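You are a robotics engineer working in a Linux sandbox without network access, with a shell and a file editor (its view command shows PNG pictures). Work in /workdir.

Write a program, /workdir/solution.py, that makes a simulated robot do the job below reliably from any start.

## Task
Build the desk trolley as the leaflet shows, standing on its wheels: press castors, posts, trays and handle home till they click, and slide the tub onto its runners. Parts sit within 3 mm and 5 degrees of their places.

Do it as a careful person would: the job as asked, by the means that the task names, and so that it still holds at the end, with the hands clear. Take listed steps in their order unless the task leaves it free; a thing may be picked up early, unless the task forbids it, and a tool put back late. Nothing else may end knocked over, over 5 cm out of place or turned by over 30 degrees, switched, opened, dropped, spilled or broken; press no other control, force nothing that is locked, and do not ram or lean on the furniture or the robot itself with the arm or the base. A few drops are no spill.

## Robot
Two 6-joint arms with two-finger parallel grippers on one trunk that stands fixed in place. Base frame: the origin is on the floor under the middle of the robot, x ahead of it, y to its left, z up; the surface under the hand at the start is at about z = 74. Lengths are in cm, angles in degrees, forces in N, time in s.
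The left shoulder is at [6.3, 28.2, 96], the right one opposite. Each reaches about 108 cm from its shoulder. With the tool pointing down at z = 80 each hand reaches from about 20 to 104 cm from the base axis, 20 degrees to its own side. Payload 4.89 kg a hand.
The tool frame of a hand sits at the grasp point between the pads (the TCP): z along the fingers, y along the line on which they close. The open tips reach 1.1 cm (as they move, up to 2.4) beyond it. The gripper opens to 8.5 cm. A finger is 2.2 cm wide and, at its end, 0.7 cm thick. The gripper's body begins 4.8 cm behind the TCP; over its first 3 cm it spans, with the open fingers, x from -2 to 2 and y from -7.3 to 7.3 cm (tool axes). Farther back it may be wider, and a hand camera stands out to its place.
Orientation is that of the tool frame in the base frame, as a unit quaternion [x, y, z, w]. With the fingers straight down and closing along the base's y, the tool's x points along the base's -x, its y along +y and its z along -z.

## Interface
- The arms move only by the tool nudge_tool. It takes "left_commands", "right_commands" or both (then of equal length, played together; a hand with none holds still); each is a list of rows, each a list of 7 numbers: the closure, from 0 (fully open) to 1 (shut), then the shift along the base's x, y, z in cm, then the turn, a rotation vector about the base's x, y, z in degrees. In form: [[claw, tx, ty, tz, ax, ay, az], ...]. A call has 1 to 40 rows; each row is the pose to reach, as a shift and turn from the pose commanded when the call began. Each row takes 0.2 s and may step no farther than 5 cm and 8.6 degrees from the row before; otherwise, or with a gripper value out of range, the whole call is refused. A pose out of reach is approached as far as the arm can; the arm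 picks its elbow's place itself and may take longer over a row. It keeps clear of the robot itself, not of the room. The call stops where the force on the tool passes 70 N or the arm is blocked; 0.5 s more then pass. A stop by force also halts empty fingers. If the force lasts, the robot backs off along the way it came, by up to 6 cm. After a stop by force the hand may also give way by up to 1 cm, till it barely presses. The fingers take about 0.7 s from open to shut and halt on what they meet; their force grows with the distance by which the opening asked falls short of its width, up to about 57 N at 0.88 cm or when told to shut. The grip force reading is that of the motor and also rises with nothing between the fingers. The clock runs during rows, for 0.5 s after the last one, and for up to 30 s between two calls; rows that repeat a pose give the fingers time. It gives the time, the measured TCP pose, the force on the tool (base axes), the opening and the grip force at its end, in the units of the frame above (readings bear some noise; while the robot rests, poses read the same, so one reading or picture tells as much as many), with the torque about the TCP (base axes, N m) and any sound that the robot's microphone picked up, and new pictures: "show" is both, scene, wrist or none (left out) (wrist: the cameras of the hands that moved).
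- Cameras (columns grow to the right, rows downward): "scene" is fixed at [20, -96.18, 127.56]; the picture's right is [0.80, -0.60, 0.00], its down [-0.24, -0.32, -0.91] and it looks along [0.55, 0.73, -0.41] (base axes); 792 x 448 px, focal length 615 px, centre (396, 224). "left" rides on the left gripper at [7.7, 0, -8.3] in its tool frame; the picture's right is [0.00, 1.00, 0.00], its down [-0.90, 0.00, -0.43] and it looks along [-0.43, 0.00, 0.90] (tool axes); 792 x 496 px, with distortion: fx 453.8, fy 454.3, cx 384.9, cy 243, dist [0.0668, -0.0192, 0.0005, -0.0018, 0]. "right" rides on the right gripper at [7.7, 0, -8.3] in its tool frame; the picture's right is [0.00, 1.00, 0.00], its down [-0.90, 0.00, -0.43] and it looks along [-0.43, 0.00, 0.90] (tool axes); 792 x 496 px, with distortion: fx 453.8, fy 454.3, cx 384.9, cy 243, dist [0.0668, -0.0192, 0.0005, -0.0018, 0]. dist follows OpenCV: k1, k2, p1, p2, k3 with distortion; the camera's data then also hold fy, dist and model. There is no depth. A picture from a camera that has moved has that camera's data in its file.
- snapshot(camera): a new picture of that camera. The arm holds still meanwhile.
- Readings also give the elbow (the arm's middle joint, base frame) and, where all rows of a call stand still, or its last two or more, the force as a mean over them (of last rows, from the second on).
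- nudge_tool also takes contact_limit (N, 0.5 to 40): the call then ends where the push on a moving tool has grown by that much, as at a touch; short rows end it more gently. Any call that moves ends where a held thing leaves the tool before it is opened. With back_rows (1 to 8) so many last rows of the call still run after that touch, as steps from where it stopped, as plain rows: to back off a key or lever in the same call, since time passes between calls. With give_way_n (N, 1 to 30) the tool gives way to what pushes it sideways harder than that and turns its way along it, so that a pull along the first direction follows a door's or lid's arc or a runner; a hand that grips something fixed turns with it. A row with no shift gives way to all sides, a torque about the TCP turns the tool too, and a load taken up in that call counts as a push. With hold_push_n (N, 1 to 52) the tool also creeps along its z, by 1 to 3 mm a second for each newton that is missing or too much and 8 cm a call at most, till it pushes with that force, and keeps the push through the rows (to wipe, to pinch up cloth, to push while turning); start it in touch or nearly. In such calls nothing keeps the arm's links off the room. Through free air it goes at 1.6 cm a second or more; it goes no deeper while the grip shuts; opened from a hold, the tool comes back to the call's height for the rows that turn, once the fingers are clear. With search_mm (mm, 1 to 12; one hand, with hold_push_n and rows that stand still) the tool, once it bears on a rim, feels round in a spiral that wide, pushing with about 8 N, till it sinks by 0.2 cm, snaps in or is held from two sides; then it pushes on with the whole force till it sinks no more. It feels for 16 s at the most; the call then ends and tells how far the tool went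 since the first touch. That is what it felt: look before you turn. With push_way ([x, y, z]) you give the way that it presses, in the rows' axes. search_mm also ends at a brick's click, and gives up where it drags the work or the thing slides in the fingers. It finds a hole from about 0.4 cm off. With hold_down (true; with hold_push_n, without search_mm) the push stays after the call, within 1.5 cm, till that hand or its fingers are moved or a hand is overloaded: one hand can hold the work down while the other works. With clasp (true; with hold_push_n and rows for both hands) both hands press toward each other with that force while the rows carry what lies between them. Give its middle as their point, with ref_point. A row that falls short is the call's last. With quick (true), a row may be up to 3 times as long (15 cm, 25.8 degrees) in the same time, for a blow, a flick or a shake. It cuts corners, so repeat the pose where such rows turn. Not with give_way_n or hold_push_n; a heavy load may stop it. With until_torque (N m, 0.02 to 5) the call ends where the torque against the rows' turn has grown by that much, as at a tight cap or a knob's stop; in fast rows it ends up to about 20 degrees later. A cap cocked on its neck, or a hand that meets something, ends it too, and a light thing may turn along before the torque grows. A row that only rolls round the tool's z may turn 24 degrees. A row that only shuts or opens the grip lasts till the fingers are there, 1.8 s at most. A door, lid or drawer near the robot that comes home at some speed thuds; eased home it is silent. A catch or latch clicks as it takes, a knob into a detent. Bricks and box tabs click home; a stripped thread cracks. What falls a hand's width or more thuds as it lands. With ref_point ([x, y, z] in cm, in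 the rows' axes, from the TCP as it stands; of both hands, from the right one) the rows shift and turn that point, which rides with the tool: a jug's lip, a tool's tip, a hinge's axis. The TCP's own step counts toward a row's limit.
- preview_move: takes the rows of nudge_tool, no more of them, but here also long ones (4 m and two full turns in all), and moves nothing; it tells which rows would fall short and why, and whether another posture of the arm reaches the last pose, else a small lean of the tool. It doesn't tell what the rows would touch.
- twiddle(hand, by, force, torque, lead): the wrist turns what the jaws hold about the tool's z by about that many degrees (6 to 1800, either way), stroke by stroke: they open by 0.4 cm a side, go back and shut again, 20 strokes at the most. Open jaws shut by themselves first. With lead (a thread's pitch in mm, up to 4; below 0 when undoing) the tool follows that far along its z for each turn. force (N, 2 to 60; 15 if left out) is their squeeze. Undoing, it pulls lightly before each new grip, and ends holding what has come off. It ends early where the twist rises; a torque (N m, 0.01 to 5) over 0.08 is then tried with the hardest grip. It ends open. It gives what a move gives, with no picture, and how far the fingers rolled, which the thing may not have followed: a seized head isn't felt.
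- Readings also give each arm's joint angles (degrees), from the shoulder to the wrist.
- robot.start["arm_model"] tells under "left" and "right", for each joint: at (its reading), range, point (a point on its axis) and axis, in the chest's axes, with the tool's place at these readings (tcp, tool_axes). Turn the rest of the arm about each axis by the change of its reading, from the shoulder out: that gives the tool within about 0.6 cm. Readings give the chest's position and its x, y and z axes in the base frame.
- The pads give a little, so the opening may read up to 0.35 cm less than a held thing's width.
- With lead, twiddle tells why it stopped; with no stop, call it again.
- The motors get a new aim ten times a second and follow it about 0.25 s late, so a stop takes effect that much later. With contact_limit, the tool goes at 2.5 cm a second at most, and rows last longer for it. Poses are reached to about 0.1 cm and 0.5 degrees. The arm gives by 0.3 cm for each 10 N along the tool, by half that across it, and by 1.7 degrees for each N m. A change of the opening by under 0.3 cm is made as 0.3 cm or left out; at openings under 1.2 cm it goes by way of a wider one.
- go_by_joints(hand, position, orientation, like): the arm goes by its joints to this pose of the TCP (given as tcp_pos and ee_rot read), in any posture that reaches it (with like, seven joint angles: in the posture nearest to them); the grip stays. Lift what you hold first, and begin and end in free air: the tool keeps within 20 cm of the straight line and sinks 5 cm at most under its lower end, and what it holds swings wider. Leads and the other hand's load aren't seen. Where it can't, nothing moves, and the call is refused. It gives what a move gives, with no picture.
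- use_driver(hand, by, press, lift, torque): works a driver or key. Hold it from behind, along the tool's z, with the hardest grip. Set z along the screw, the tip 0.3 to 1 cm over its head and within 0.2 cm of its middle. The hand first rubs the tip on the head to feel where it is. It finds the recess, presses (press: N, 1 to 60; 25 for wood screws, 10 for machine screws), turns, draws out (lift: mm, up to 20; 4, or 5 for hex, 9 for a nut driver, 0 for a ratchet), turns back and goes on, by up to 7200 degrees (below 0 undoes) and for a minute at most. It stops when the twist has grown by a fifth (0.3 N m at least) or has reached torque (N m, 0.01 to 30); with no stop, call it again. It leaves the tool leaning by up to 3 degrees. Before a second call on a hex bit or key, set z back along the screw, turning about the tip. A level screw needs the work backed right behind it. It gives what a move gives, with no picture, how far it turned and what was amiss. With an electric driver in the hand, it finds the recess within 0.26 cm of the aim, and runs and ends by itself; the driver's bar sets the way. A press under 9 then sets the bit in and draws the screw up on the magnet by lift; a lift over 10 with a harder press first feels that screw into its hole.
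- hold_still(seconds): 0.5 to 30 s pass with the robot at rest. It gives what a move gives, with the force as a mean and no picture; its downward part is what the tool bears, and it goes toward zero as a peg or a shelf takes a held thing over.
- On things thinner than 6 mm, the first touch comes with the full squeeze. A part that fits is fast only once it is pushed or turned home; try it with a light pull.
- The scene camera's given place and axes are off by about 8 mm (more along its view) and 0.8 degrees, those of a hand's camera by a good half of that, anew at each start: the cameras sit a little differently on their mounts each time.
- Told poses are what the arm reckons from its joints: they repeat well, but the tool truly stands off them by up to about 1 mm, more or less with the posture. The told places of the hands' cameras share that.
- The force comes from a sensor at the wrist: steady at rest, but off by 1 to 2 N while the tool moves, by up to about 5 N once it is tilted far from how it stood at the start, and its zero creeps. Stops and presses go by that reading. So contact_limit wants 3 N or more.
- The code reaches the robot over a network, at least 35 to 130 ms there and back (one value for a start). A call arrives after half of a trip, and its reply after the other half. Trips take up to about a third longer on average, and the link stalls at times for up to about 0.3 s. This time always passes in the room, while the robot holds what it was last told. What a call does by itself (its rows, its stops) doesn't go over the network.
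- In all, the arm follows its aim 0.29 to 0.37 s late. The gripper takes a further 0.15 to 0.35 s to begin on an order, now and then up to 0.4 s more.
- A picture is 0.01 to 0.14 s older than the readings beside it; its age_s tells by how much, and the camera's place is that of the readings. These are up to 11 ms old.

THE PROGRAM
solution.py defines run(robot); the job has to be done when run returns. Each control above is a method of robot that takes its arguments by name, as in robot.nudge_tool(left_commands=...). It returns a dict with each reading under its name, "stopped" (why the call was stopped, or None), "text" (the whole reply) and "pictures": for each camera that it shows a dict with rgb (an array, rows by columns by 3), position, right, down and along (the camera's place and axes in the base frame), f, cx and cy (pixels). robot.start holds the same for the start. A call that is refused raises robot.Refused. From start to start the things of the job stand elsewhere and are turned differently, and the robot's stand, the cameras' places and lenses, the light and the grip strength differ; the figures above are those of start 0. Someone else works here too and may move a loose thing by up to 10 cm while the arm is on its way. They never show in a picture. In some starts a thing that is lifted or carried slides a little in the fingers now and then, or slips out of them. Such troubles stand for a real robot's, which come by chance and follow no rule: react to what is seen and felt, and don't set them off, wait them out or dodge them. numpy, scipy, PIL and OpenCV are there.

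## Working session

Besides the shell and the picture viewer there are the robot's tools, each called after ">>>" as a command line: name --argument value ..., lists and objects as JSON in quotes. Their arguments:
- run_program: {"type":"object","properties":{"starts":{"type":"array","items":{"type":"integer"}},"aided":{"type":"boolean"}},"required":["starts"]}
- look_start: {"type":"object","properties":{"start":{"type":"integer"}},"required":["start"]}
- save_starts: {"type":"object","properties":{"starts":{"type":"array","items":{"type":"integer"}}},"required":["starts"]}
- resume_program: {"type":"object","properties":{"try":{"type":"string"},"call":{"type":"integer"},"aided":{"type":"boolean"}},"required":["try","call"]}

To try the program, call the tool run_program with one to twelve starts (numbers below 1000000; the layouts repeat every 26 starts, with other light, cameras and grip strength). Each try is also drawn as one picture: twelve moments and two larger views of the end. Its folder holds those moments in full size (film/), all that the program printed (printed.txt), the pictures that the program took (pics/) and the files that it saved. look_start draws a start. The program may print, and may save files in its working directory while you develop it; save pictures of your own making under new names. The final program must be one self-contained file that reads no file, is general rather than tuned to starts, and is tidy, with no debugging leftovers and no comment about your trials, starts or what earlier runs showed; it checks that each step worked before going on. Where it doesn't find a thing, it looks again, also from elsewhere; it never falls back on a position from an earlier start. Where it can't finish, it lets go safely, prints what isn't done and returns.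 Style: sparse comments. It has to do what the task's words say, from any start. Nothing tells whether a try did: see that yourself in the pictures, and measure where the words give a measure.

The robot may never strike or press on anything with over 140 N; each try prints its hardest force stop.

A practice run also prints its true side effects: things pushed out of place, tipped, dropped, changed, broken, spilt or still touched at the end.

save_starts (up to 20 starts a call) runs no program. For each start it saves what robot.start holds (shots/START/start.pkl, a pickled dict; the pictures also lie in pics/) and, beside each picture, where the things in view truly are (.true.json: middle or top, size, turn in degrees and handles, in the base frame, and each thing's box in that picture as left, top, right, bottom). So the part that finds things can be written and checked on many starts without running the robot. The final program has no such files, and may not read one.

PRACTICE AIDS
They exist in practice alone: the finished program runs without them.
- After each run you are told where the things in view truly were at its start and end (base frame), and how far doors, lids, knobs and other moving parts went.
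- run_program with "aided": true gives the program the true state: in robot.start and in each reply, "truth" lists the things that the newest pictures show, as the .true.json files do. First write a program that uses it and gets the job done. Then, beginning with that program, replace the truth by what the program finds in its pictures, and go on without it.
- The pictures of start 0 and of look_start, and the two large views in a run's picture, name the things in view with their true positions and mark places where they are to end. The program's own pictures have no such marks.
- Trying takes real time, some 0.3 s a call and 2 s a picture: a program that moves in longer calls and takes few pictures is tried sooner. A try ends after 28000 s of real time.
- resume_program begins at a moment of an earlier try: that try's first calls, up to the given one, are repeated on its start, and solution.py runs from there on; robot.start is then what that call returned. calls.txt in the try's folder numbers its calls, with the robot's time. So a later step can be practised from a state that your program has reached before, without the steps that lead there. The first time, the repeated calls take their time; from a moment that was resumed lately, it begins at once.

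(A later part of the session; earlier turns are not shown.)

>>> run_program --starts '[312,314,315,317,323,324,325,328,330,333,335,337]' --aided true

```text
start 312: the program ran to its end; ended at 1257 s after 716 calls; force stops 0; side effects: none; picture: runs/068_start312/film.png
truly, at the start (base frame, cm): desk trolley base middle [81.5, -11.5, 75.3], turned -90.0 degrees; small hanging tub middle [68.2, -46.8, 75.8], turned -91.0 degrees; small castor middle [65.5, -22.8, 74.7], turned -5.0 degrees; small castor middle [68.9, -17.8, 74.7], turned -5.0 degrees; small castor middle [84.4, -33.4, 74.7], turned 143.0 degrees; small castor middle [63.6, -16.3, 74.7], turned -46.0 degrees; short post middle [64.3, 33.3, 79.5], turned -92.0 degrees; short post middle [64.1, 28.3, 79.5], turned -92.0 degrees; short post middle [63.9, 23.3, 79.5], turned -92.0 degrees; short post middle [63.7, 18.3, 79.5], turned -92.0 degrees; desk trolley shelf middle [92.6, 27.0, 75.3], turned -26.0 degrees; desk trolley top middle [93.9, -50.8, 75.8], turned 162.0 degrees; small push handle middle [74.6, 7.1, 78.3], turned -94.0 degrees; short post middle [69.7, 33.1, 79.5], turned -92.0 degrees; short post middle [69.5, 28.1, 79.5], turned -92.0 degrees; short post middle [69.3, 23.1, 79.5], turned -92.0 degrees
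truly, at the end (base frame, cm): desk trolley base middle [78.8, -11.5, 80.4], turned 89.0 degrees; small hanging tub middle [68.2, -46.8, 75.8], turned -91.0 degrees; small castor middle [73.0, -20.7, 78.2], turned -136.0 degrees; small castor middle [73.2, -2.3, 78.2], turned 137.0 degrees; short post middle [73.2, -2.3, 95.5], turned 1.0 degrees; short post middle [73.0, -20.7, 95.5], turned 149.0 degrees; short post middle [73.2, -2.3, 85.4], turned 101.0 degrees; short post middle [73.0, -20.7, 85.4], turned -157.0 degrees; desk trolley shelf middle [78.8, -11.5, 90.5], turned 90.0 degrees; desk trolley top middle [93.9, -50.8, 75.8], turned 162.0 degrees; small push handle middle [74.6, 7.1, 78.3], turned -94.0 degrees; short post middle [84.6, -2.4, 95.5], turned 41.0 degrees; short post middle [84.5, -20.8, 95.5], turned -136.0 degrees; short post middle [84.4, -20.8, 85.4], turned 73.0 degrees; small castor hood middle [72.7, -1.8, 76.2], turned to 2.0 degrees (shut 0.0, open 360.0); small castor wheel middle [72.6, -1.6, 75.5], turned to 79.6 degrees (shut 0.0, open 360.0)
truly, parts that move: small castor hood turns from 0 (shut) to 360 (open) degrees: 2 at the start, 2 to 2 on the way, 2 at the end; small castor wheel turns from 0 (shut) to 360 (open) degrees: 79.6 at the start, 79.6 to 79.6 on the way, 79.6 at the end
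the post slipped out of the fingers
the post slipped out of the fingers

start 314: the program ran to its end; ended at 2174 s after 1134 calls; force stops 0; side effects: none; picture: runs/068_start314/film.png
truly, at the start (base frame, cm): desk trolley base middle [86.5, -21.5, 75.3], turned -90.0 degrees; small hanging tub middle [73.9, -60.9, 75.8], turned 111.0 degrees; small castor middle [85.5, -45.8, 74.7], turned 86.0 degrees; small castor middle [72.9, -15.9, 74.7], turned -122.0 degrees; small castor middle [68.6, -31.7, 74.7], turned 49.0 degrees; short post middle [70.9, 20.6, 79.5], turned -95.0 degrees; short post middle [70.4, 15.6, 79.5], turned -95.0 degrees; short post middle [70.0, 10.7, 79.5], turned -95.0 degrees; short post middle [69.5, 5.7, 79.5], turned -95.0 degrees; desk trolley shelf middle [93.0, 21.5, 75.3], turned -101.0 degrees; desk trolley top middle [95.1, -52.9, 75.8], turned 90.0 degrees; small push handle middle [79.9, -4.2, 76.0], turned 110.0 degrees; short post middle [76.2, 20.1, 79.5], turned -95.0 degrees; short post middle [75.8, 15.2, 79.5], turned -95.0 degrees; short post middle [75.4, 10.2, 79.5], turned -95.0 degrees; short post middle [74.9, 5.2, 79.5], turned -95.0 degrees
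truly, at the end (base frame, cm): desk trolley base middle [85.5, -22.2, 80.4], turned 92.0 degrees; small hanging tub middle [73.9, -60.9, 75.8], turned 111.0 degrees; short post middle [90.9, -12.8, 95.5], turned -19.0 degrees; short post middle [80.1, -31.6, 95.5], turned -167.0 degrees; short post middle [90.8, -12.8, 85.4], turned 40.0 degrees; short post middle [91.5, -31.2, 85.4], turned 13.0 degrees; desk trolley shelf middle [85.5, -22.2, 90.5], turned -88.0 degrees; desk trolley top middle [95.1, -52.9, 75.8], turned 90.0 degrees; small push handle middle [79.6, -1.7, 75.7], turned 94.0 degrees; short post middle [79.5, -13.1, 95.5], turned -163.0 degrees; short post middle [79.4, -13.2, 85.4], turned 40.0 degrees; short post middle [80.1, -31.6, 85.4], turned 115.0 degrees; short post middle [91.4, -31.2, 95.5], turned -66.0 degrees; small castor hood middle [78.8, -12.9, 76.2], turned to -16.9 degrees (shut 0.0, open 360.0); small castor wheel middle [78.7, -12.8, 75.5], turned to 73.1 degrees (shut 0.0, open 360.0); handle block middle [77.0, -4.5, 74.9], turned -90.0 degrees
truly, parts that move: small castor hood turns from 0 (shut) to 360 (open) degrees: -93.4 at the start, -132.4 to 107.2 on the way, -16.9 at the end; small castor wheel turns from 0 (shut) to 360 (open) degrees: 73.1 at the start, 73.1 to 73.1 on the way, 73.1 at the end
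there is no room for the fingers at the castor
the post slipped out of the fingers
the post slipped out of the fingers
there is no room for the fingers at the post
the post is not where it was
there is no room for the fingers at the post
the post slipped out of the fingers
the post slipped out of the fingers
the post slipped out of the fingers

start 315: the program ran to its end; ended at 1400 s after 810 calls; force stops 0; side effects: dt post1 on the floor; picture: runs/068_start315/film.png
truly, at the start (base frame, cm): desk trolley base middle [81.5, -6.5, 75.3], turned -90.0 degrees; small hanging tub middle [69.8, -50.0, 75.8], turned 84.0 degrees; small castor middle [63.5, -6.1, 74.7], turned 136.0 degrees; small castor middle [69.2, -17.7, 74.7], turned -13.0 degrees; small castor middle [94.4, -25.0, 74.7], turned -105.0 degrees; short post middle [66.6, 38.8, 79.5], turned -96.0 degrees; short post middle [66.1, 33.8, 79.5], turned -96.0 degrees; short post middle [65.5, 28.9, 79.5], turned -96.0 degrees; short post middle [64.9, 23.9, 79.5], turned -96.0 degrees; desk trolley shelf middle [91.0, 33.7, 75.3], turned -139.0 degrees; desk trolley top middle [92.1, -41.1, 75.8], turned -17.0 degrees; small push handle middle [95.2, 1.0, 75.7], turned 163.0 degrees; short post middle [72.0, 38.2, 79.5], turned -96.0 degrees; short post middle [71.4, 33.2, 79.5], turned -96.0 degrees; short post middle [70.9, 28.3, 79.5], turned -96.0 degrees; short post middle [70.3, 23.3, 79.5], turned -96.0 degrees
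truly, at the end (base frame, cm): desk trolley base middle [78.6, -6.2, 80.4], turned 91.0 degrees; small hanging tub middle [69.8, -50.0, 75.8], turned 84.0 degrees; small castor middle [72.7, 2.8, 78.2], turned 137.0 degrees; short post middle [36.7, 30.9, 4.9], turned -41.0 degrees; short post middle [84.5, -15.3, 95.5], turned -93.0 degrees; short post middle [72.7, 2.8, 85.4], turned 9.0 degrees; short post middle [73.1, -15.6, 85.4], turned 25.0 degrees; desk trolley shelf middle [78.6, -6.2, 90.5], turned -88.0 degrees; desk trolley top middle [92.1, -41.1, 75.8], turned -17.0 degrees; small push handle middle [93.7, -26.9, 75.7], turned 74.0 degrees; short post middle [84.1, 3.1, 95.5], turned 145.0 degrees; short post middle [73.1, -15.5, 95.5], turned -95.0 degrees; short post middle [84.1, 3.1, 85.4], turned -108.0 degrees; short post middle [84.5, -15.3, 85.4], turned 160.0 degrees; post block middle [68.5, 31.0, 74.9], turned -96.0 degrees; castor block middle [69.5, -27.0, 74.8], turned -90.0 degrees
truly, parts that move: small castor hood turns from 0 (shut) to 360 (open) degrees: -98.4 at the start, -121 to 100 on the way, -25.8 at the end
the post slipped out of the fingers
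the post slipped out of the fingers
no post is in view
no post is in view
no post is in view
no post is in view
no post is in view
no post is in view
Not done: 1 x post, 1 x top, 1 x handle, 1 x tub

start 317: the program ran to its end; ended at 1623 s after 926 calls; force stops 0; side effects: none; picture: runs/068_start317/film.png
truly, at the start (base frame, cm): 
truly, at the end (base frame, cm): desk trolley base middle [78.3, -6.5, 80.4], turned 90.0 degrees; small hanging tub middle [72.6, -45.7, 75.8], turned -60.0 degrees; short post middle [72.7, 2.8, 95.5], turned 4.0 degrees; short post middle [84.0, -15.7, 95.5], turned 166.0 degrees; short post middle [72.7, 2.8, 85.4], turned -77.0 degrees; short post middle [72.6, -15.6, 85.4], turned 136.0 degrees; desk trolley shelf middle [78.3, -6.5, 90.5], turned 90.0 degrees; desk trolley top middle [97.0, -40.1, 75.8], turned -173.0 degrees; small push handle middle [92.0, 15.6, 75.7], turned -95.0 degrees; short post middle [84.0, 2.8, 95.5], turned 83.0 degrees; short post middle [72.6, -15.7, 95.5], turned 139.0 degrees; short post middle [84.0, -15.7, 85.4], turned 62.0 degrees; small castor hood middle [83.9, -16.4, 76.2], turned to 44.7 degrees (shut 0.0, open 360.0); small castor wheel middle [83.9, -16.6, 75.5], turned to 14.9 degrees (shut 0.0, open 360.0); small castor hood middle [72.4, -14.9, 76.2], turned to 117.9 degrees (shut 0.0, open 360.0); small castor wheel middle [72.3, -14.8, 75.5], turned to 86.7 degrees (shut 0.0, open 360.0)
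truly, parts that move: small castor hood turns from 0 (shut) to 360 (open) degrees: 44.7 at the start, 44.7 to 44.7 on the way, 44.7 at the end; small castor wheel turns from 0 (shut) to 360 (open) degrees: 14.9 at the start, 14.9 to 14.9 on the way, 14.9 at the end; small castor hood turns from 0 (shut) to 360 (open) degrees: 117.9 at the start, 117.9 to 117.9 on the way, 117.9 at the end; small castor wheel turns from 0 (shut) to 360 (open) degrees: 86.7 at the start, 86.7 to 86.7 on the way, 86.7 at the end
the fingers didn't get to the castor
the post slipped out of the fingers
the post slipped out of the fingers

start 323: the program ran to its end; ended at 1469 s after 857 calls; force stops 0; side effects: none; picture: runs/068_start323/film.png
truly, at the start (base frame, cm): desk trolley base middle [86.5, -6.5, 75.3], turned -90.0 degrees; small hanging tub middle [81.3, -46.9, 75.8], turned -81.0 degrees; small castor middle [73.0, -16.8, 74.7], turned 162.0 degrees; small castor middle [75.6, -6.2, 74.7], turned -92.0 degrees; small castor middle [105.4, -9.6, 74.7], turned 171.0 degrees; short post middle [73.6, 38.6, 79.5], turned -89.0 degrees; short post middle [73.8, 33.6, 79.5], turned -89.0 degrees; short post middle [73.9, 28.6, 79.5], turned -89.0 degrees; short post middle [74.0, 23.6, 79.5], turned -89.0 degrees; desk trolley shelf middle [97.1, 28.4, 75.3], turned -102.0 degrees; desk trolley top middle [105.2, -42.0, 75.8], turned -150.0 degrees; small push handle middle [67.7, 5.1, 75.4], turned -130.0 degrees; short post middle [79.0, 38.7, 79.5], turned -89.0 degrees; short post middle [79.2, 33.7, 79.5], turned -89.0 degrees; short post middle [79.3, 28.7, 79.5], turned -89.0 degrees; short post middle [79.4, 23.7, 79.5], turned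 -89.0 degrees
truly, at the end (base frame, cm): desk trolley base middle [83.6, -6.1, 80.4], turned 92.0 degrees; small hanging tub middle [81.3, -46.9, 75.8], turned -81.0 degrees; short post middle [77.6, 2.9, 95.5], turned 141.0 degrees; short post middle [89.5, -15.2, 95.5], turned 173.0 degrees; short post middle [77.6, 2.9, 85.4], turned -72.0 degrees; short post middle [89.5, -15.2, 85.4], turned -167.0 degrees; desk trolley shelf middle [83.6, -6.1, 90.5], turned -88.0 degrees; desk trolley top middle [105.2, -42.0, 75.8], turned -150.0 degrees; small push handle middle [92.1, 47.0, 75.7], turned 103.0 degrees; short post middle [89.0, 3.2, 95.5], turned 62.0 degrees; short post middle [78.1, -15.5, 95.5], turned -63.0 degrees; short post middle [89.0, 3.2, 85.4], turned -57.0 degrees; short post middle [78.1, -15.5, 85.4], turned 132.0 degrees; small castor hood middle [77.3, 3.5, 76.2], turned to 17.3 degrees (shut 0.0, open 360.0); small castor wheel middle [77.2, 3.7, 75.5], turned to 79.2 degrees (shut 0.0, open 360.0); small castor hood middle [77.6, -15.0, 76.2], turned to 89.2 degrees (shut 0.0, open 360.0)
truly, parts that move: small castor wheel turns from 0 (shut) to 360 (open) degrees: -1 at the start, -1 to 79.2 on the way, 79.2 at the end; small castor hood turns from 0 (shut) to 360 (open) degrees: 12.8 at the start, -144.7 to 85 on the way, 17.3 at the end; small castor hood turns from 0 (shut) to 360 (open) degrees: 17.3 at the start, 17.3 to 17.3 on the way, 17.3 at the end; small castor hood turns from 0 (shut) to 360 (open) degrees: 89.2 at the start, 89.2 to 89.2 on the way, 89.2 at the end
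the post slipped out of the fingers
the post slipped out of the fingers
the post slipped out of the fingers
the post slipped out of the fingers

start 324: the program ran to its end; ended at 1981 s after 1155 calls; force stops 0; side effects: none; picture: runs/068_start324/film.png
truly, at the start (base frame, cm): desk trolley base middle [81.5, -6.5, 75.3], turned -90.0 degrees; small hanging tub middle [74.6, -45.2, 75.8], turned -126.0 degrees; small castor middle [64.9, -16.2, 74.7], turned -66.0 degrees; small castor middle [84.0, -25.5, 74.7], turned 87.0 degrees; small castor middle [69.1, -12.3, 74.7], turned -101.0 degrees; small castor middle [69.3, 0.0, 74.7], turned 154.0 degrees; short post middle [71.5, 32.9, 79.5], turned -86.0 degrees; short post middle [71.8, 27.9, 79.5], turned -86.0 degrees; short post middle [72.1, 22.9, 79.5], turned -86.0 degrees; short post middle [72.5, 17.9, 79.5], turned -86.0 degrees; desk trolley shelf middle [90.1, 19.1, 75.3], turned -86.0 degrees; desk trolley top middle [97.8, -36.0, 75.8], turned 77.0 degrees; small push handle middle [70.9, 8.8, 78.3], turned -89.0 degrees; short post middle [76.9, 33.2, 79.5], turned -86.0 degrees; short post middle [77.2, 28.2, 79.5], turned -86.0 degrees; short post middle [77.5, 23.2, 79.5], turned -86.0 degrees
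truly, at the end (base frame, cm): desk trolley base middle [78.9, -6.1, 80.4], turned 90.0 degrees; small hanging tub middle [74.6, -45.2, 75.8], turned -126.0 degrees; small castor middle [73.2, 3.0, 78.2], turned 141.0 degrees; short post middle [84.6, 3.1, 95.5], turned 162.0 degrees; short post middle [84.7, -15.3, 95.5], turned -57.0 degrees; short post middle [73.2, 3.0, 85.4], turned -175.0 degrees; short post middle [73.3, -15.4, 85.4], turned -94.0 degrees; desk trolley shelf middle [78.9, -6.1, 90.5], turned -90.0 degrees; desk trolley top middle [97.8, -36.0, 75.8], turned 77.0 degrees; small push handle middle [70.7, 8.7, 78.3], turned -90.0 degrees; short post middle [102.9, 13.8, 75.0], turned 2.0 degrees; short post middle [73.3, -15.3, 95.5], turned -172.0 degrees; short post middle [84.6, 3.1, 85.4], turned -150.0 degrees; short post middle [84.7, -15.3, 85.4], turned -132.0 degrees; castor block middle [69.5, -27.0, 74.8], turned -90.0 degrees
the fingers didn't get to the castor
the post slipped out of the fingers
the post slipped out of the fingers
the post slipped out of the fingers
the post slipped out of the fingers
the post slipped out of the fingers
the post is not where it was
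the post slipped out of the fingers
the post can't be gripped where it lies
the post can't be gripped where it lies
the post can't be gripped where it lies
the post can't be gripped where it lies
the post can't be gripped where it lies
the post can't be gripped where it lies
Not done: 1 x post, 1 x top, 1 x handle, 1 x tub

start 325: the program ran to its end; ended at 1270 s after 760 calls; force stops 0; side effects: none; picture: runs/068_start325/film.png
truly, at the start (base frame, cm): desk trolley base middle [86.5, -16.5, 75.3], turned -90.0 degrees; small hanging tub middle [73.9, -53.4, 75.8], turned -91.0 degrees; small castor middle [83.6, -32.2, 74.7], turned -125.0 degrees; small castor middle [69.0, -22.9, 74.7], turned -106.0 degrees; small castor middle [72.1, -63.1, 74.7], turned -174.0 degrees; small castor middle [87.7, -31.6, 74.7], turned 74.0 degrees; short post middle [75.3, 24.1, 79.5], turned -103.0 degrees; short post middle [74.2, 19.2, 79.5], turned -103.0 degrees; short post middle [73.1, 14.3, 79.5], turned -103.0 degrees; short post middle [72.0, 9.4, 79.5], turned -103.0 degrees; desk trolley shelf middle [93.2, 19.5, 75.3], turned 93.0 degrees; desk trolley top middle [94.4, -55.3, 75.8], turned 88.0 degrees; small push handle middle [82.3, -0.9, 78.3], turned -89.0 degrees; short post middle [80.5, 22.9, 79.5], turned -103.0 degrees; short post middle [79.4, 18.0, 79.5], turned -103.0 degrees; short post middle [78.3, 13.1, 79.5], turned -103.0 degrees
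truly, at the end (base frame, cm): desk trolley base middle [84.1, -16.3, 80.4], turned 92.0 degrees; small hanging tub middle [73.9, -53.4, 75.8], turned -91.0 degrees; small castor middle [78.1, -7.3, 78.2], turned 136.0 degrees; short post middle [89.5, -7.0, 95.5], turned -68.0 degrees; short post middle [78.6, -25.6, 95.5], turned -80.0 degrees; short post middle [78.1, -7.3, 85.4], turned 48.0 degrees; short post middle [78.6, -25.7, 85.4], turned -147.0 degrees; desk trolley shelf middle [84.1, -16.3, 90.5], turned 91.0 degrees; desk trolley top middle [94.4, -55.3, 75.8], turned 88.0 degrees; small push handle middle [82.3, -0.9, 78.3], turned -89.0 degrees; short post middle [78.1, -7.2, 95.5], turned 157.0 degrees; short post middle [89.9, -25.4, 95.5], turned 171.0 degrees; short post middle [89.5, -6.9, 85.4], turned -102.0 degrees; short post middle [90.0, -25.3, 85.4], turned -168.0 degrees; small castor hood middle [77.7, -6.7, 76.2], turned to 7.8 degrees (shut 0.0, open 360.0); small castor wheel middle [77.6, -6.5, 75.5], turned to 86.4 degrees (shut 0.0, open 360.0)
truly, parts that move: small castor hood turns from 0 (shut) to 360 (open) degrees: -2.5 at the start, -152 to 110.9 on the way, 7.8 at the end; small castor wheel turns from 0 (shut) to 360 (open) degrees: 86.4 at the start, 86.4 to 86.4 on the way, 86.4 at the end
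the post slipped out of the fingers
the shelf slipped out of the fingers
the post slipped out of the fingers
the post slipped out of the fingers

start 328: the program ran to its end; ended at 1422 s after 823 calls; force stops 0; side effects: none; picture: runs/068_start328/film.png
truly, at the start (base frame, cm): desk trolley base middle [81.5, -11.5, 75.3], turned -90.0 degrees; small hanging tub middle [70.8, -52.1, 75.8], turned -101.0 degrees; small castor middle [69.5, -15.7, 74.7], turned 103.0 degrees; small castor middle [69.1, -4.8, 74.7], turned 105.0 degrees; small castor middle [62.0, -38.4, 74.7], turned -87.0 degrees; small castor middle [98.6, -12.6, 74.7], turned 139.0 degrees; short post middle [69.0, 30.2, 79.5], turned -82.0 degrees; short post middle [69.6, 25.2, 79.5], turned -82.0 degrees; short post middle [70.3, 20.3, 79.5], turned -82.0 degrees; short post middle [71.0, 15.3, 79.5], turned -82.0 degrees; desk trolley shelf middle [94.6, 28.6, 75.3], turned 22.0 degrees; desk trolley top middle [91.3, -46.0, 75.8], turned 112.0 degrees; small push handle middle [78.4, 4.7, 78.3], turned -86.0 degrees; short post middle [74.3, 30.9, 79.5], turned -82.0 degrees; short post middle [75.0, 25.9, 79.5], turned -82.0 degrees; short post middle [75.7, 21.0, 79.5], turned -82.0 degrees
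truly, at the end (base frame, cm): desk trolley base middle [78.5, -11.6, 80.4], turned 91.0 degrees; small hanging tub middle [70.8, -52.1, 75.8], turned -101.0 degrees; small castor middle [72.6, -2.6, 78.2], turned 134.0 degrees; small castor middle [73.0, -20.9, 78.2], turned -135.0 degrees; short post middle [72.6, -2.5, 95.5], turned 11.0 degrees; short post middle [72.9, -20.9, 95.5], turned 111.0 degrees; short post middle [72.6, -2.6, 85.4], turned -52.0 degrees; short post middle [84.3, -20.7, 85.4], turned 115.0 degrees; desk trolley shelf middle [78.5, -11.6, 90.5], turned 91.0 degrees; desk trolley top middle [91.3, -46.0, 75.8], turned 112.0 degrees; small push handle middle [78.4, 4.6, 78.3], turned -86.0 degrees; short post middle [84.1, -2.3, 95.5], turned 98.0 degrees; short post middle [84.3, -20.7, 95.5], turned 173.0 degrees; short post middle [84.0, -2.3, 85.4], turned -97.0 degrees; short post middle [72.9, -21.0, 85.4], turned -86.0 degrees; small castor hood middle [72.3, -1.9, 76.2], turned to 14.4 degrees (shut 0.0, open 360.0)
truly, parts that move: small castor hood turns from 0 (shut) to 360 (open) degrees: 14.4 at the start, 14.4 to 14.4 on the way, 14.4 at the end
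the fingers missed the castor
the post slipped out of the fingers
there is no room for the fingers at the post
the post slipped out of the fingers
the post slipped out of the fingers

start 330: the program ran to its end; ended at 2548 s after 1502 calls; force stops 0; side effects: none; picture: runs/068_start330/film.png
truly, at the start (base frame, cm): desk trolley base middle [81.5, -11.5, 75.3], turned -90.0 degrees; small hanging tub middle [73.2, -50.0, 75.8], turned -88.0 degrees; small castor middle [79.3, -33.7, 74.7], turned -97.0 degrees; small castor middle [65.5, -13.0, 74.7], turned 63.0 degrees; small castor middle [63.9, -6.4, 74.7], turned 16.0 degrees; small castor middle [68.5, -20.6, 74.7], turned 92.0 degrees; short post middle [67.1, 28.2, 79.5], turned -100.0 degrees; short post middle [66.3, 23.2, 79.5], turned -100.0 degrees; short post middle [65.5, 18.3, 79.5], turned -100.0 degrees; short post middle [64.6, 13.4, 79.5], turned -100.0 degrees; desk trolley shelf middle [92.6, 24.6, 75.3], turned -149.0 degrees; desk trolley top middle [92.0, -49.7, 75.8], turned 79.0 degrees; small push handle middle [96.7, -10.6, 75.7], turned -163.0 degrees; short post middle [72.5, 27.3, 79.5], turned -100.0 degrees; short post middle [71.6, 22.3, 79.5], turned -100.0 degrees; short post middle [70.8, 17.4, 79.5], turned -100.0 degrees
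truly, at the end (base frame, cm): desk trolley base middle [74.9, -12.2, 80.4], turned 95.0 degrees; small hanging tub middle [73.2, -50.0, 75.8], turned -88.0 degrees; small castor middle [81.4, -20.9, 78.2], turned -60.0 degrees; small castor middle [68.5, -3.5, 78.2], turned 147.0 degrees; short post middle [79.9, -2.6, 95.5], turned -178.0 degrees; short post middle [81.4, -20.9, 95.5], turned -141.0 degrees; short post middle [68.5, -3.5, 85.4], turned -48.0 degrees; desk trolley shelf middle [74.9, -12.2, 90.5], turned -85.0 degrees; desk trolley top middle [92.0, -49.7, 75.8], turned 79.0 degrees; small push handle middle [85.4, -34.9, 75.7], turned 122.0 degrees; short post middle [113.4, 29.3, 75.0], turned 18.0 degrees; short post middle [79.9, -2.6, 85.4], turned -70.0 degrees; short post middle [81.4, -20.9, 85.4], turned -72.0 degrees; castor block middle [69.5, -32.0, 74.8], turned -90.0 degrees; small castor hood middle [69.3, -21.9, 76.2], turned to 29.2 degrees (shut 0.0, open 360.0); small castor wheel middle [69.1, -21.9, 75.5], turned to 93.0 degrees (shut 0.0, open 360.0)
truly, parts that move: small castor wheel turns from 0 (shut) to 360 (open) degrees: -0.2 at the start, -1 to 93 on the way, 93 at the end; small castor hood turns from 0 (shut) to 360 (open) degrees: 5.2 at the start, -54.3 to 130.2 on the way, 29.2 at the end
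the castor or the trolley is not where it was
the castor slipped out of the fingers
there is no room for the fingers at the castor
the post slipped out of the fingers
the post slipped out of the fingers
the post slipped out of the fingers
the post is not where it was
the post slipped out of the fingers
the post can't be gripped where it lies
the post can't be gripped where it lies
the post can't be gripped where it lies
the post can't be gripped where it lies
the post can't be gripped where it lies
the post can't be gripped where it lies
the post can't be gripped where it lies
the post can't be gripped where it lies
Not done: 1 x post, 1 x top, 1 x handle, 1 x tub

start 333: the program ran to its end; ended at 1523 s after 838 calls; force stops 0; side effects: none; picture: runs/068_start333/film.png
truly, at the start (base frame, cm): desk trolley base middle [86.5, -21.5, 75.3], turned -90.0 degrees; small hanging tub middle [78.6, -57.2, 75.8], turned 92.0 degrees; small castor middle [97.5, -14.0, 74.7], turned -35.0 degrees; small castor middle [88.1, -39.6, 74.7], turned -134.0 degrees; small castor middle [68.7, -20.1, 74.7], turned 91.0 degrees; short post middle [74.6, 20.9, 79.5], turned -95.0 degrees; short post middle [74.2, 15.9, 79.5], turned -95.0 degrees; short post middle [73.8, 11.0, 79.5], turned -95.0 degrees; short post middle [73.3, 6.0, 79.5], turned -95.0 degrees; desk trolley shelf middle [91.6, 15.0, 75.3], turned -92.0 degrees; desk trolley top middle [101.5, -51.2, 75.8], turned -64.0 degrees; small push handle middle [86.5, -5.7, 75.9], turned 96.0 degrees; short post middle [80.0, 20.5, 79.5], turned -95.0 degrees; short post middle [79.6, 15.5, 79.5], turned -95.0 degrees; short post middle [79.1, 10.5, 79.5], turned -95.0 degrees; short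 post middle [78.7, 5.5, 79.5], turned -95.0 degrees
truly, at the end (base frame, cm): desk trolley base middle [84.8, -21.7, 80.4], turned 88.0 degrees; small hanging tub middle [78.6, -57.2, 75.8], turned 92.0 degrees; small castor middle [90.8, -12.7, 78.2], turned 37.0 degrees; short post middle [79.4, -12.3, 95.5], turned -97.0 degrees; short post middle [78.8, -30.7, 95.5], turned -53.0 degrees; short post middle [79.4, -12.3, 85.4], turned -51.0 degrees; short post middle [78.8, -30.7, 85.4], turned 155.0 degrees; desk trolley shelf middle [84.8, -21.7, 90.5], turned -92.0 degrees; desk trolley top middle [101.5, -51.2, 75.8], turned -64.0 degrees; small push handle middle [85.5, 32.4, 74.9], turned 97.0 degrees; short post middle [90.7, -12.7, 95.5], turned -75.0 degrees; short post middle [90.2, -31.0, 95.5], turned 173.0 degrees; short post middle [90.8, -12.7, 85.4], turned -50.0 degrees; small castor hood middle [78.7, -12.1, 76.2], turned to -27.4 degrees (shut 0.0, open 360.0); small castor wheel middle [78.5, -12.0, 75.5], turned to 129.1 degrees (shut 0.0, open 360.0); small castor hood middle [90.3, -12.1, 76.2], turned to -93.2 degrees (shut 0.0, open 360.0)
truly, parts that move: small castor wheel turns from 0 (shut) to 360 (open) degrees: -0.2 at the start, -0.2 to 129.1 on the way, 129.1 at the end; small castor hood turns from 0 (shut) to 360 (open) degrees: 12.3 at the start, -163.7 to 105.5 on the way, -29.8 at the end; small castor hood turns from 0 (shut) to 360 (open) degrees: -27.4 at the start, -27.4 to -27.4 on the way, -27.4 at the end; small castor hood turns from 0 (shut) to 360 (open) degrees: -93.2 at the start, -93.2 to -93.2 on the way, -93.2 at the end
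the post slipped out of the fingers
the post slipped out of the fingers
the shelf didn't click home
the post slipped out of the fingers

start 335: the program ran to its end; ended at 1292 s after 719 calls; force stops 0; side effects: none; picture: runs/068_start335/film.png
truly, at the start (base frame, cm): desk trolley base middle [86.5, -21.5, 75.3], turned -90.0 degrees; small hanging tub middle [88.9, -67.5, 75.8], turned -9.0 degrees; small castor middle [89.3, -37.2, 74.7], turned -61.0 degrees; small castor middle [71.0, -22.7, 74.7], turned 36.0 degrees; small castor middle [98.1, -36.1, 74.7], turned -30.0 degrees; short post middle [76.6, 17.6, 79.5], turned -88.0 degrees; short post middle [76.8, 12.6, 79.5], turned -88.0 degrees; short post middle [76.9, 7.6, 79.5], turned -88.0 degrees; short post middle [77.0, 2.6, 79.5], turned -88.0 degrees; desk trolley shelf middle [98.5, 17.3, 75.3], turned 77.0 degrees; desk trolley top middle [109.0, -49.5, 75.8], turned -89.0 degrees; small push handle middle [100.8, -15.7, 75.7], turned -151.0 degrees; short post middle [82.0, 17.8, 79.5], turned -88.0 degrees; short post middle [82.2, 12.8, 79.5], turned -88.0 degrees; short post middle [82.3, 7.8, 79.5], turned -88.0 degrees; short post middle [82.4, 2.8, 79.5], turned -88.0 degrees
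truly, at the end (base frame, cm): desk trolley base middle [84.9, -21.3, 80.4], turned 91.0 degrees; small hanging tub middle [88.9, -67.5, 75.8], turned -9.0 degrees; small castor middle [90.5, -12.1, 78.2], turned 47.0 degrees; short post middle [79.0, -12.2, 95.5], turned -45.0 degrees; short post middle [79.3, -30.6, 95.5], turned -136.0 degrees; short post middle [79.1, -12.2, 85.4], turned -72.0 degrees; short post middle [79.3, -30.6, 85.4], turned 109.0 degrees; desk trolley shelf middle [84.9, -21.3, 90.5], turned 91.0 degrees; desk trolley top middle [109.0, -49.5, 75.8], turned -89.0 degrees; small push handle middle [90.1, -46.5, 75.7], turned -151.0 degrees; short post middle [90.5, -12.1, 95.5], turned -72.0 degrees; short post middle [90.7, -30.5, 95.5], turned -80.0 degrees; short post middle [90.4, -12.1, 85.4], turned 164.0 degrees; small castor hood middle [78.4, -11.9, 76.2], turned to -8.5 degrees (shut 0.0, open 360.0); small castor wheel middle [78.3, -11.8, 75.5], turned to 35.4 degrees (shut 0.0, open 360.0); small castor hood middle [90.3, -11.3, 76.2], turned to -52.8 degrees (shut 0.0, open 360.0)
truly, parts that move: small castor hood turns from 0 (shut) to 360 (open) degrees: -8.5 at the start, -8.5 to -8.5 on the way, -8.5 at the end; small castor wheel turns from 0 (shut) to 360 (open) degrees: 35.4 at the start, 35.4 to 35.4 on the way, 35.4 at the end; small castor hood turns from 0 (shut) to 360 (open) degrees: -52.8 at the start, -52.8 to -52.8 on the way, -52.8 at the end
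the post slipped out of the fingers
the post slipped out of the fingers

start 337: the program ran to its end; ended at 1260 s after 718 calls; force stops 0; side effects: none; picture: runs/068_start337/film.png
truly, at the start (base frame, cm): desk trolley base middle [86.5, -16.5, 75.3], turned -90.0 degrees; small hanging tub middle [76.7, -53.6, 75.8], turned 10.0 degrees; small castor middle [71.2, -20.8, 74.7], turned -144.0 degrees; small castor middle [98.4, -11.3, 74.7], turned -15.0 degrees; small castor middle [67.3, -24.7, 74.7], turned 133.0 degrees; small castor middle [96.8, -31.2, 74.7], turned -28.0 degrees; short post middle [76.3, 29.3, 79.5], turned -100.0 degrees; short post middle [75.5, 24.4, 79.5], turned -100.0 degrees; short post middle [74.6, 19.4, 79.5], turned -100.0 degrees; short post middle [73.8, 14.5, 79.5], turned -100.0 degrees; desk trolley shelf middle [98.9, 17.8, 75.3], turned -177.0 degrees; desk trolley top middle [100.5, -53.6, 75.8], turned -50.0 degrees; small push handle middle [72.4, -7.9, 75.7], turned 45.0 degrees; short post middle [81.6, 28.4, 79.5], turned -100.0 degrees; short post middle [80.8, 23.5, 79.5], turned -100.0 degrees; short post middle [80.0, 18.5, 79.5], turned -100.0 degrees
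truly, at the end (base frame, cm): desk trolley base middle [84.0, -15.9, 80.4], turned 91.0 degrees; small hanging tub middle [76.7, -53.6, 75.8], turned 10.0 degrees; short post middle [78.1, -6.8, 95.5], turned 141.0 degrees; short post middle [89.8, -25.0, 95.5], turned -83.0 degrees; short post middle [78.1, -6.8, 85.4], turned 52.0 degrees; short post middle [78.4, -25.2, 85.4], turned 98.0 degrees; desk trolley shelf middle [84.0, -15.9, 90.5], turned 91.0 degrees; desk trolley top middle [100.5, -53.6, 75.8], turned -50.0 degrees; small push handle middle [90.9, 35.5, 75.7], turned 63.0 degrees; short post middle [89.5, -6.5, 95.5], turned 74.0 degrees; short post middle [78.4, -25.2, 95.5], turned 96.0 degrees; short post middle [89.8, -25.0, 85.4], turned -98.0 degrees; small castor hood middle [77.6, -6.2, 76.2], turned to 2.9 degrees (shut 0.0, open 360.0); small castor hood middle [77.8, -24.8, 76.2], turned to 81.3 degrees (shut 0.0, open 360.0); small castor wheel middle [77.5, -6.1, 75.5], turned to 61.5 degrees (shut 0.0, open 360.0); small castor wheel middle [77.7, -24.7, 75.5], turned to 116.1 degrees (shut 0.0, open 360.0)
truly, parts that move: small castor hood turns from 0 (shut) to 360 (open) degrees: 2.9 at the start, 2.9 to 2.9 on the way, 2.9 at the end; small castor hood turns from 0 (shut) to 360 (open) degrees: 81.3 at the start, 81.3 to 81.3 on the way, 81.3 at the end; small castor wheel turns from 0 (shut) to 360 (open) degrees: 61.5 at the start, 61.5 to 61.5 on the way, 61.5 at the end; small castor wheel turns from 0 (shut) to 360 (open) degrees: 116.1 at the start, 116.1 to 116.1 on the way, 116.1 at the end
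the post slipped out of the fingers
the post slipped out of the fingers
```

```bash
cd /workdir/runs; for r in 314 324 330 333 328; do echo "=== $r"; grep -E '!!|DROP|TRUE|make_room|put_aside|coax|rub|move_trolley|ROLLED|thud|SHORT|travel' 068_start$r/log.txt | sed 's/ *TRUE posts//; s/ pics.*scores//' | awk '{k=$0; sub(/^\[[^]]*\]/,"",k); if(!(k in seen)) print; seen[k]=1}' | cut -c1-190 | head -36; done
```

```text
=== 314
[68 p29 33s] ROLLED False
[139 p41 42s] !! approach there is no room for the fingers at the castor [0.74]
[165 p53 53s] 8 [('base', [86.4, -21.6, 75.3], -89.0, 180)]
[224 p63 61s] put_aside right
[270 p69 65s] rub base(86.42 -21.60 76.62 y90.6 t179.9)  
[287 p71 66s] rub base(86.44 -21.99 76.61 y90.1 t179.8)  
[303 p73 66s] rub base(84.56 -22.02 76.61 y90.0 t180.0)  
[343 p77 68s] move_trolley
[374 p80 69s] DROP post(77.82 -3.03 85.01 y-23.8 t4.2)
[376 p80 69s]    travel right (74.98 5.26 87.11 y-163.0 t160.1) -> (89.30 -31.18 92.34 y89.6 t160.2) [2.81 3.  ] other (46.01 45.90 104.02 y169.7 t169.8)
[376 p80 69s] !! insert the post slipped out of the fingers [0.82]
[412 p95 85s] !! inspect the post is not where it was [0.33]
[419 p98 86s] !! inspect the post is not where it was [0.24]
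[427 p101 87s] !! inspect the post is not where it was [0.16]
[427 p101 87s] 8 [('base', [83.8, -21.8, 80.4], 89.0, 0), ('post', [81.5, -0.9, 76.7], 113.0, 92)]
[495 p108 90s] DROP post(72.01 6.85 85.21 y-20.6 t8.8)
[496 p108 90s]    heard: thud
[497 p108 90s]    travel right (70.02 10.63 87.15 y-28.3 t159.7) -> (89.48 -12.88 92.41 y118.6 t160.1) [0.22 3.  ] other (45.99 45.98 103.99 y169.9 t169.7)
[497 p108 90s] !! insert the post slipped out of the fingers [0.78]
[533 p123 106s] !! inspect the post is not where it was [0.3]
[540 p126 107s] !! inspect the post is not where it was [0.25]
[550 p129 109s] !! inspect the post is not where it was [0.19]
[550 p129 109s] 8 [('base', [83.7, -21.8, 80.4], 90.0, 0), ('post', [73.0, 6.9, 80.7], -124.0, 0), ('post', [81.5, -0.9, 76.7], 113.0, 92)]
[563 p133 109s] !! approach there is no room for the fingers at the post [0.71]
[669 p157 119s] !! steady the trolley can't be held [0.69, 0.83]
[673 p158 119s] !! approach the post is not where it was [0.37]
[699 p170 126s] 8 [('base', [84.9, -22.1, 80.4], 92.0, 0), ('post', [76.7, -5.6, 76.8], 5.0, 90)]
[709 p174 128s] !! approach there is no room for the fingers at the post [0.64]
[859 p203 142s] put_aside left
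[860 p203 144s] DROP post(75.62 -6.74 83.44 y69.0 t89.6)
[862 p203 144s]    travel left (77.03 -8.08 82.62 y95.1 t160.3) -> (71.17 -16.76 80.42 y90.2 t160.0) [0.54 1.59] other (46.00 -45.96 104.02 y-169.8 t170.0)
[862 p203 144s] !! set_down the post slipped out of the fingers [0.51]
[892 p215 149s] 8 [('base', [85.3, -22.3, 80.4], 91.0, 0), ('post', [82.2, 3.6, 75.9], -119.0, 76)]
[967 p225 153s] DROP post(76.12 19.99 82.32 y-4.5 t0.5)
[969 p225 153s]    travel right (76.38 20.19 87.08 y175.3 t160.4) -> (90.67 -12.95 102.56 y136.6 t160.2) [-1.6  3. ] other (46.03 45.98 104.04 y170.1 t169.9)
[997 p237 157s] 8 [('base', [85.4, -22.2, 80.4], 92.0, 0), ('post', [86.5, 22.3, 75.0], -39.0, 90)]
=== 324
[72 p30 33s] ROLLED False
[157 p42 42s] !! approach the fingers didn't get to the castor [0.74]
[183 p54 52s] 8 [('base', [81.6, -6.4, 75.3], -90.0, 180)]
[269 p66 61s] rub base(81.66 -6.23 76.64 y90.1 t179.9)  
[307 p70 63s] move_trolley
[368 p76 66s] DROP post(72.47 17.81 83.80 y-0.5 t0.5)
[370 p76 66s]    travel left (72.52 17.88 87.12 y-150.5 t160.5) -> (72.72 -15.52 92.35 y74.8 t160.2) [-1.75  3.  ] other (46.00 -45.98 103.93 y-170.3 t169.9)
[370 p76 66s] !! insert the post slipped out of the fingers [0.86]
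[400 p88 71s] 8 [('base', [78.5, -6.3, 80.4], 91.0, 0), ('post', [72.3, 16.6, 80.7], -95.0, 0)]
[445 p95 72s] DROP post(81.37 11.77 85.06 y-43.5 t2.9)
[446 p95 72s]    heard: thud
[447 p95 72s]    travel left (77.55 23.24 87.15 y135.4 t160.1) -> (84.15 3.08 92.41 y60.6 t160.4) [ 3.   -0.08] other (66.97 -19.96 97.67 y-143.6 t148.5)
[447 p95 72s] !! insert the post slipped out of the fingers [0.78]
[476 p107 77s] 8 [('base', [78.5, -6.2, 80.4], 91.0, 0), ('post', [77.7, 24.0, 76.8], 115.0, 90)]
[606 p124 84s] DROP post(71.53 27.73 82.05 y-0.1 t0.4)
[608 p124 84s]    travel right (71.87 27.98 87.05 y-150.0 t160.4) -> (84.65 -15.01 102.51 y-134.3 t159.6) [-2.13  3.  ] other (46.03 45.97 104.01 y170.2 t169.8)
[608 p124 84s] !! insert the post slipped out of the fingers [0.85]
[637 p136 88s] 8 [('base', [78.9, -6.0, 80.4], 91.0, 0), ('post', [75.6, 25.0, 76.8], 71.0, 90)]
[654 p140 89s] put_aside left
[706 p147 91s] DROP post(77.27 28.23 78.40 y-1.0 t0.2)
[708 p147 91s] !! fetch the post slipped out of the fingers [0.82]
[737 p159 95s] 8 [('base', [78.9, -5.7, 80.4], 90.0, 0)]
[784 p166 97s] DROP post(76.92 33.30 92.57 y1.7 t0.1)
[786 p166 97s]    travel left (76.92 33.25 87.08 y151.7 t160.1) -> (84.59 3.45 102.54 y-134.7 t160.0) [-1.83  3.  ] other (74.59 -25.82 103.88 y-83.4 t125.7)
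[786 p166 97s] !! insert the post slipped out of the fingers [0.84]
[815 p178 101s] 8 [('base', [78.9, -5.8, 80.4], 90.0, 0), ('post', [78.4, 33.9, 76.8], -63.0, 90)]
[867 p188 103s] !! approach the post is not where it was [0.14]
[897 p200 110s] 8 [('base', [78.9, -6.1, 80.4], 91.0, 0), ('post', [81.2, -0.1, 91.7], 95.0, 74)]
[946 p207 115s] DROP post(76.67 3.18 104.82 y22.9 t76.8)
[947 p207 115s]    heard: thud, thud
[948 p207 115s]    travel left (81.00 -0.38 97.39 y-160.2 t164.8) -> (90.35 14.72 80.15 y-90.0 t179.9) [ 2.38 -4.11] other (45.98 -45.96 104.00 y-170.2 t170.1)
[948 p207 115s] !! set_down the post slipped out of the fingers [0.82]
[981 p219 119s] 8 [('base', [78.9, -6.1, 80.4], 90.0, 0), ('post', [102.9, 13.8, 75.0], 2.0, 90)]
[988 p222 119s] make_room post(102.86 17.41 74.99 y92.2 t90.2)
[988 p222 119s] coax post(102.86 17.41 74.99 y92.2 t90.2)
[988 p222 120s] move_trolley 
=== 330
[71 p30 46s] ROLLED False
[101 p36 50s] !! measure the castor or the trolley is not where it was [0.63, 0.09]
[107 p39 51s] put_aside right
[141 p51 66s] 8 [('base', [83.4, -13.7, 75.3], -87.0, 180)]
[162 p55 71s]    travel right (68.10 -17.76 81.04 y-87.2 t176.7) -> (89.88 -22.65 84.66 y137.8 t155.0) [-1.34  3.  ] other (46.05 46.08 103.99 y169.9 t169.7)
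[162 p55 71s] !! insert the castor slipped out of the fingers [0.76]
[294 p85 103s] !! approach there is no room for the fingers at the castor [0.79]
[321 p97 113s] 0 []
[418 p115 126s] put_aside right  None
[426 p115 126s] rub base(83.88 -13.09 76.54 y92.3 t180.0)  
[470 p119 129s] move_trolley
[501 p122 130s] DROP post(70.80 6.01 85.13 y-36.9 t14.3)
[503 p122 130s]    travel right (69.74 12.26 87.18 y-31.6 t160.0) -> (84.22 -22.01 92.29 y59.7 t160.1) [1.43 3.  ] other (45.94 45.99 103.95 y169.7 t169.9)
[503 p122 130s] !! insert the post slipped out of the fingers [0.81]
[532 p134 135s] 8 [('base', [78.5, -13.0, 80.4], 89.0, 0), ('post', [71.2, 4.6, 80.7], -153.0, 0)]
[657 p152 143s] DROP post(74.86 10.78 85.57 y64.4 t20.1)
[658 p152 143s]    heard: thud
[659 p152 143s]    travel left (70.69 17.61 87.10 y58.2 t159.9) -> (84.11 -2.14 92.47 y-143.7 t159.9) [3. 3.] other (45.95 -45.99 104.02 y-170.0 t170.0)
[659 p152 143s] !! insert the post slipped out of the fingers [0.75]
[689 p164 148s] 8 [('base', [79.3, -11.2, 80.4], 97.0, 0), ('post', [86.9, 10.8, 75.0], -151.0, 90)]
[705 p168 149s] put_aside left
[922 p197 169s] DROP post(71.71 22.54 87.48 y-0.7 t0.2)
[924 p197 169s]    travel right (71.76 22.49 87.11 y-165.8 t160.2) -> (86.17 -19.77 102.69 y-128.7 t160.0) [-1.77  3.  ] other (45.97 46.04 104.01 y169.8 t170.3)
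[924 p197 169s] !! insert the post slipped out of the fingers [0.85]
[953 p209 174s] 8 [('base', [79.9, -11.3, 80.4], 96.0, 0), ('post', [77.0, 20.0, 76.0], -110.0, 103)]
[1024 p222 179s] !! approach the base is not where it was [0.08]
[1028 p223 179s] !! approach the post is not where it was [0.0]
[1055 p235 186s] 8 [('base', [74.8, -12.4, 80.4], 94.0, 0), ('post', [75.7, -15.6, 90.6], -133.0, 90)]
[1182 p253 192s] DROP post(75.93 13.80 95.13 y3.0 t0.1)
[1184 p253 192s]    travel left (72.48 27.49 87.09 y-163.7 t160.2) -> (79.88 -2.55 102.44 y-160.6 t160.3) [3. 3.] other (70.03 -22.20 108.65 y80.2 t179.6)
[1184 p253 192s] !! insert the post slipped out of the fingers [0.82]
[1214 p265 196s] 8 [('base', [74.8, -12.2, 80.4], 95.0, 0), ('post', [113.4, 29.3, 75.0], 18.0, 90)]
[1220 p268 197s] make_room post(114.52 25.96 74.99 y-72.6 t90.4)
[1220 p268 197s] coax post(114.52 25.96 74.99 y-72.6 t90.4)
[1220 p268 197s] move_trolley 
[1220 p268 197s] !! make_room the post can't be gripped where it lies [0.81]
=== 333
[70 p29 33s] ROLLED False
[230 p53 49s] put_aside left  None
[238 p53 49s] rub base(86.58 -21.63 76.56 y90.4 t179.8)  
[279 p57 51s] move_trolley
[337 p63 53s] DROP post(74.29 -15.00 85.07 y-87.1 t14.6)
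[338 p63 53s]    heard: thud
[339 p63 53s]    travel right (73.46 5.87 87.23 y-61.0 t159.9) -> (78.08 -30.80 92.40 y135.1 t160.0) [2.62 3.  ] other (46.00 46.05 104.04 y169.9 t169.8)
[339 p63 53s] !! insert the post slipped out of the fingers [0.79]
[368 p75 58s] 8 [('base', [83.9, -21.6, 80.4], 90.0, 0), ('post', [74.0, -10.5, 75.0], 125.0, 90)]
[386 p79 59s] put_aside left
[443 p86 63s] DROP post(82.48 2.89 84.99 y-25.9 t2.4)
[445 p86 63s]    travel right (79.31 10.55 87.05 y-165.9 t160.3) -> (89.86 -12.35 92.33 y119.7 t160.1) [2.74 3.  ] other (46.03 46.00 103.99 y169.9 t169.9)
[445 p86 63s] !! insert the post slipped out of the fingers [0.77]
[474 p98 67s] 8 [('base', [84.0, -21.7, 80.4], 90.0, 0), ('post', [83.3, 5.0, 75.0], 9.0, 90)]
[635 p120 78s] !! poke the shelf didn't click home [0.88]
[663 p132 82s] 8 [('base', [84.5, -21.8, 80.4], 88.0, 0)]
[720 p137 83s] DROP post(74.17 15.96 78.31 y2.2 t0.7)
[722 p137 83s] !! fetch the post slipped out of the fingers [0.84]
[750 p149 87s] 8 [('base', [84.7, -21.7, 80.4], 88.0, 0)]
=== 328
[73 p30 29s] !! close the fingers missed the castor [0.75]
[99 p42 44s] 8 [('base', [81.5, -11.5, 75.3], -90.0, 180)]
[116 p46 47s] ROLLED False
[258 p66 58s] rub base(81.72 -11.58 76.60 y90.0 t179.9)  
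[296 p70 61s] move_trolley
[326 p73 62s] DROP post(76.38 16.06 85.08 y0.7 t0.5)
[328 p73 62s]    travel right (76.45 16.09 87.08 y-149.3 t160.5) -> (84.12 -20.82 92.37 y-44.6 t159.7) [-0.44  3.  ] other (45.96 45.99 103.89 y170.3 t170.0)
[328 p73 62s] !! insert the post slipped out of the fingers [0.86]
[357 p85 68s] 8 [('base', [78.5, -11.6, 80.4], 90.0, 0), ('post', [78.0, 9.0, 76.6], -116.0, 66)]
[367 p89 70s] !! approach there is no room for the fingers at the post [0.82]
[443 p108 78s] DROP post(78.43 9.06 85.14 y-12.9 t28.6)
[445 p108 78s]    travel left (78.42 6.52 83.83 y100.0 t171.8) -> (70.88 -20.85 92.19 y-179.1 t122.2) [-2.29  3.  ] other (46.07 -45.93 104.00 y-170.0 t169.9)
[445 p108 78s] !! insert the post slipped out of the fingers [0.81]
[475 p120 83s] 8 [('base', [78.5, -11.6, 80.4], 91.0, 0), ('post', [86.7, 17.5, 75.0], 60.0, 90)]
[491 p124 84s] put_aside left
[661 p144 93s]    heard: thud
[661 p144 93s]    travel right (75.07 25.98 87.11 y-149.6 t160.1) -> (84.27 -21.16 102.48 y90.6 t160.2) [-2.56  3.  ] other (46.03 45.99 104.06 y169.7 t170.0)
[661 p144 93s] !! insert the post slipped out of the fingers [0.84]
[690 p156 97s] 8 [('base', [78.6, -11.9, 80.4], 90.0, 0), ('post', [73.8, 24.7, 80.7], -97.0, 0)]
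```

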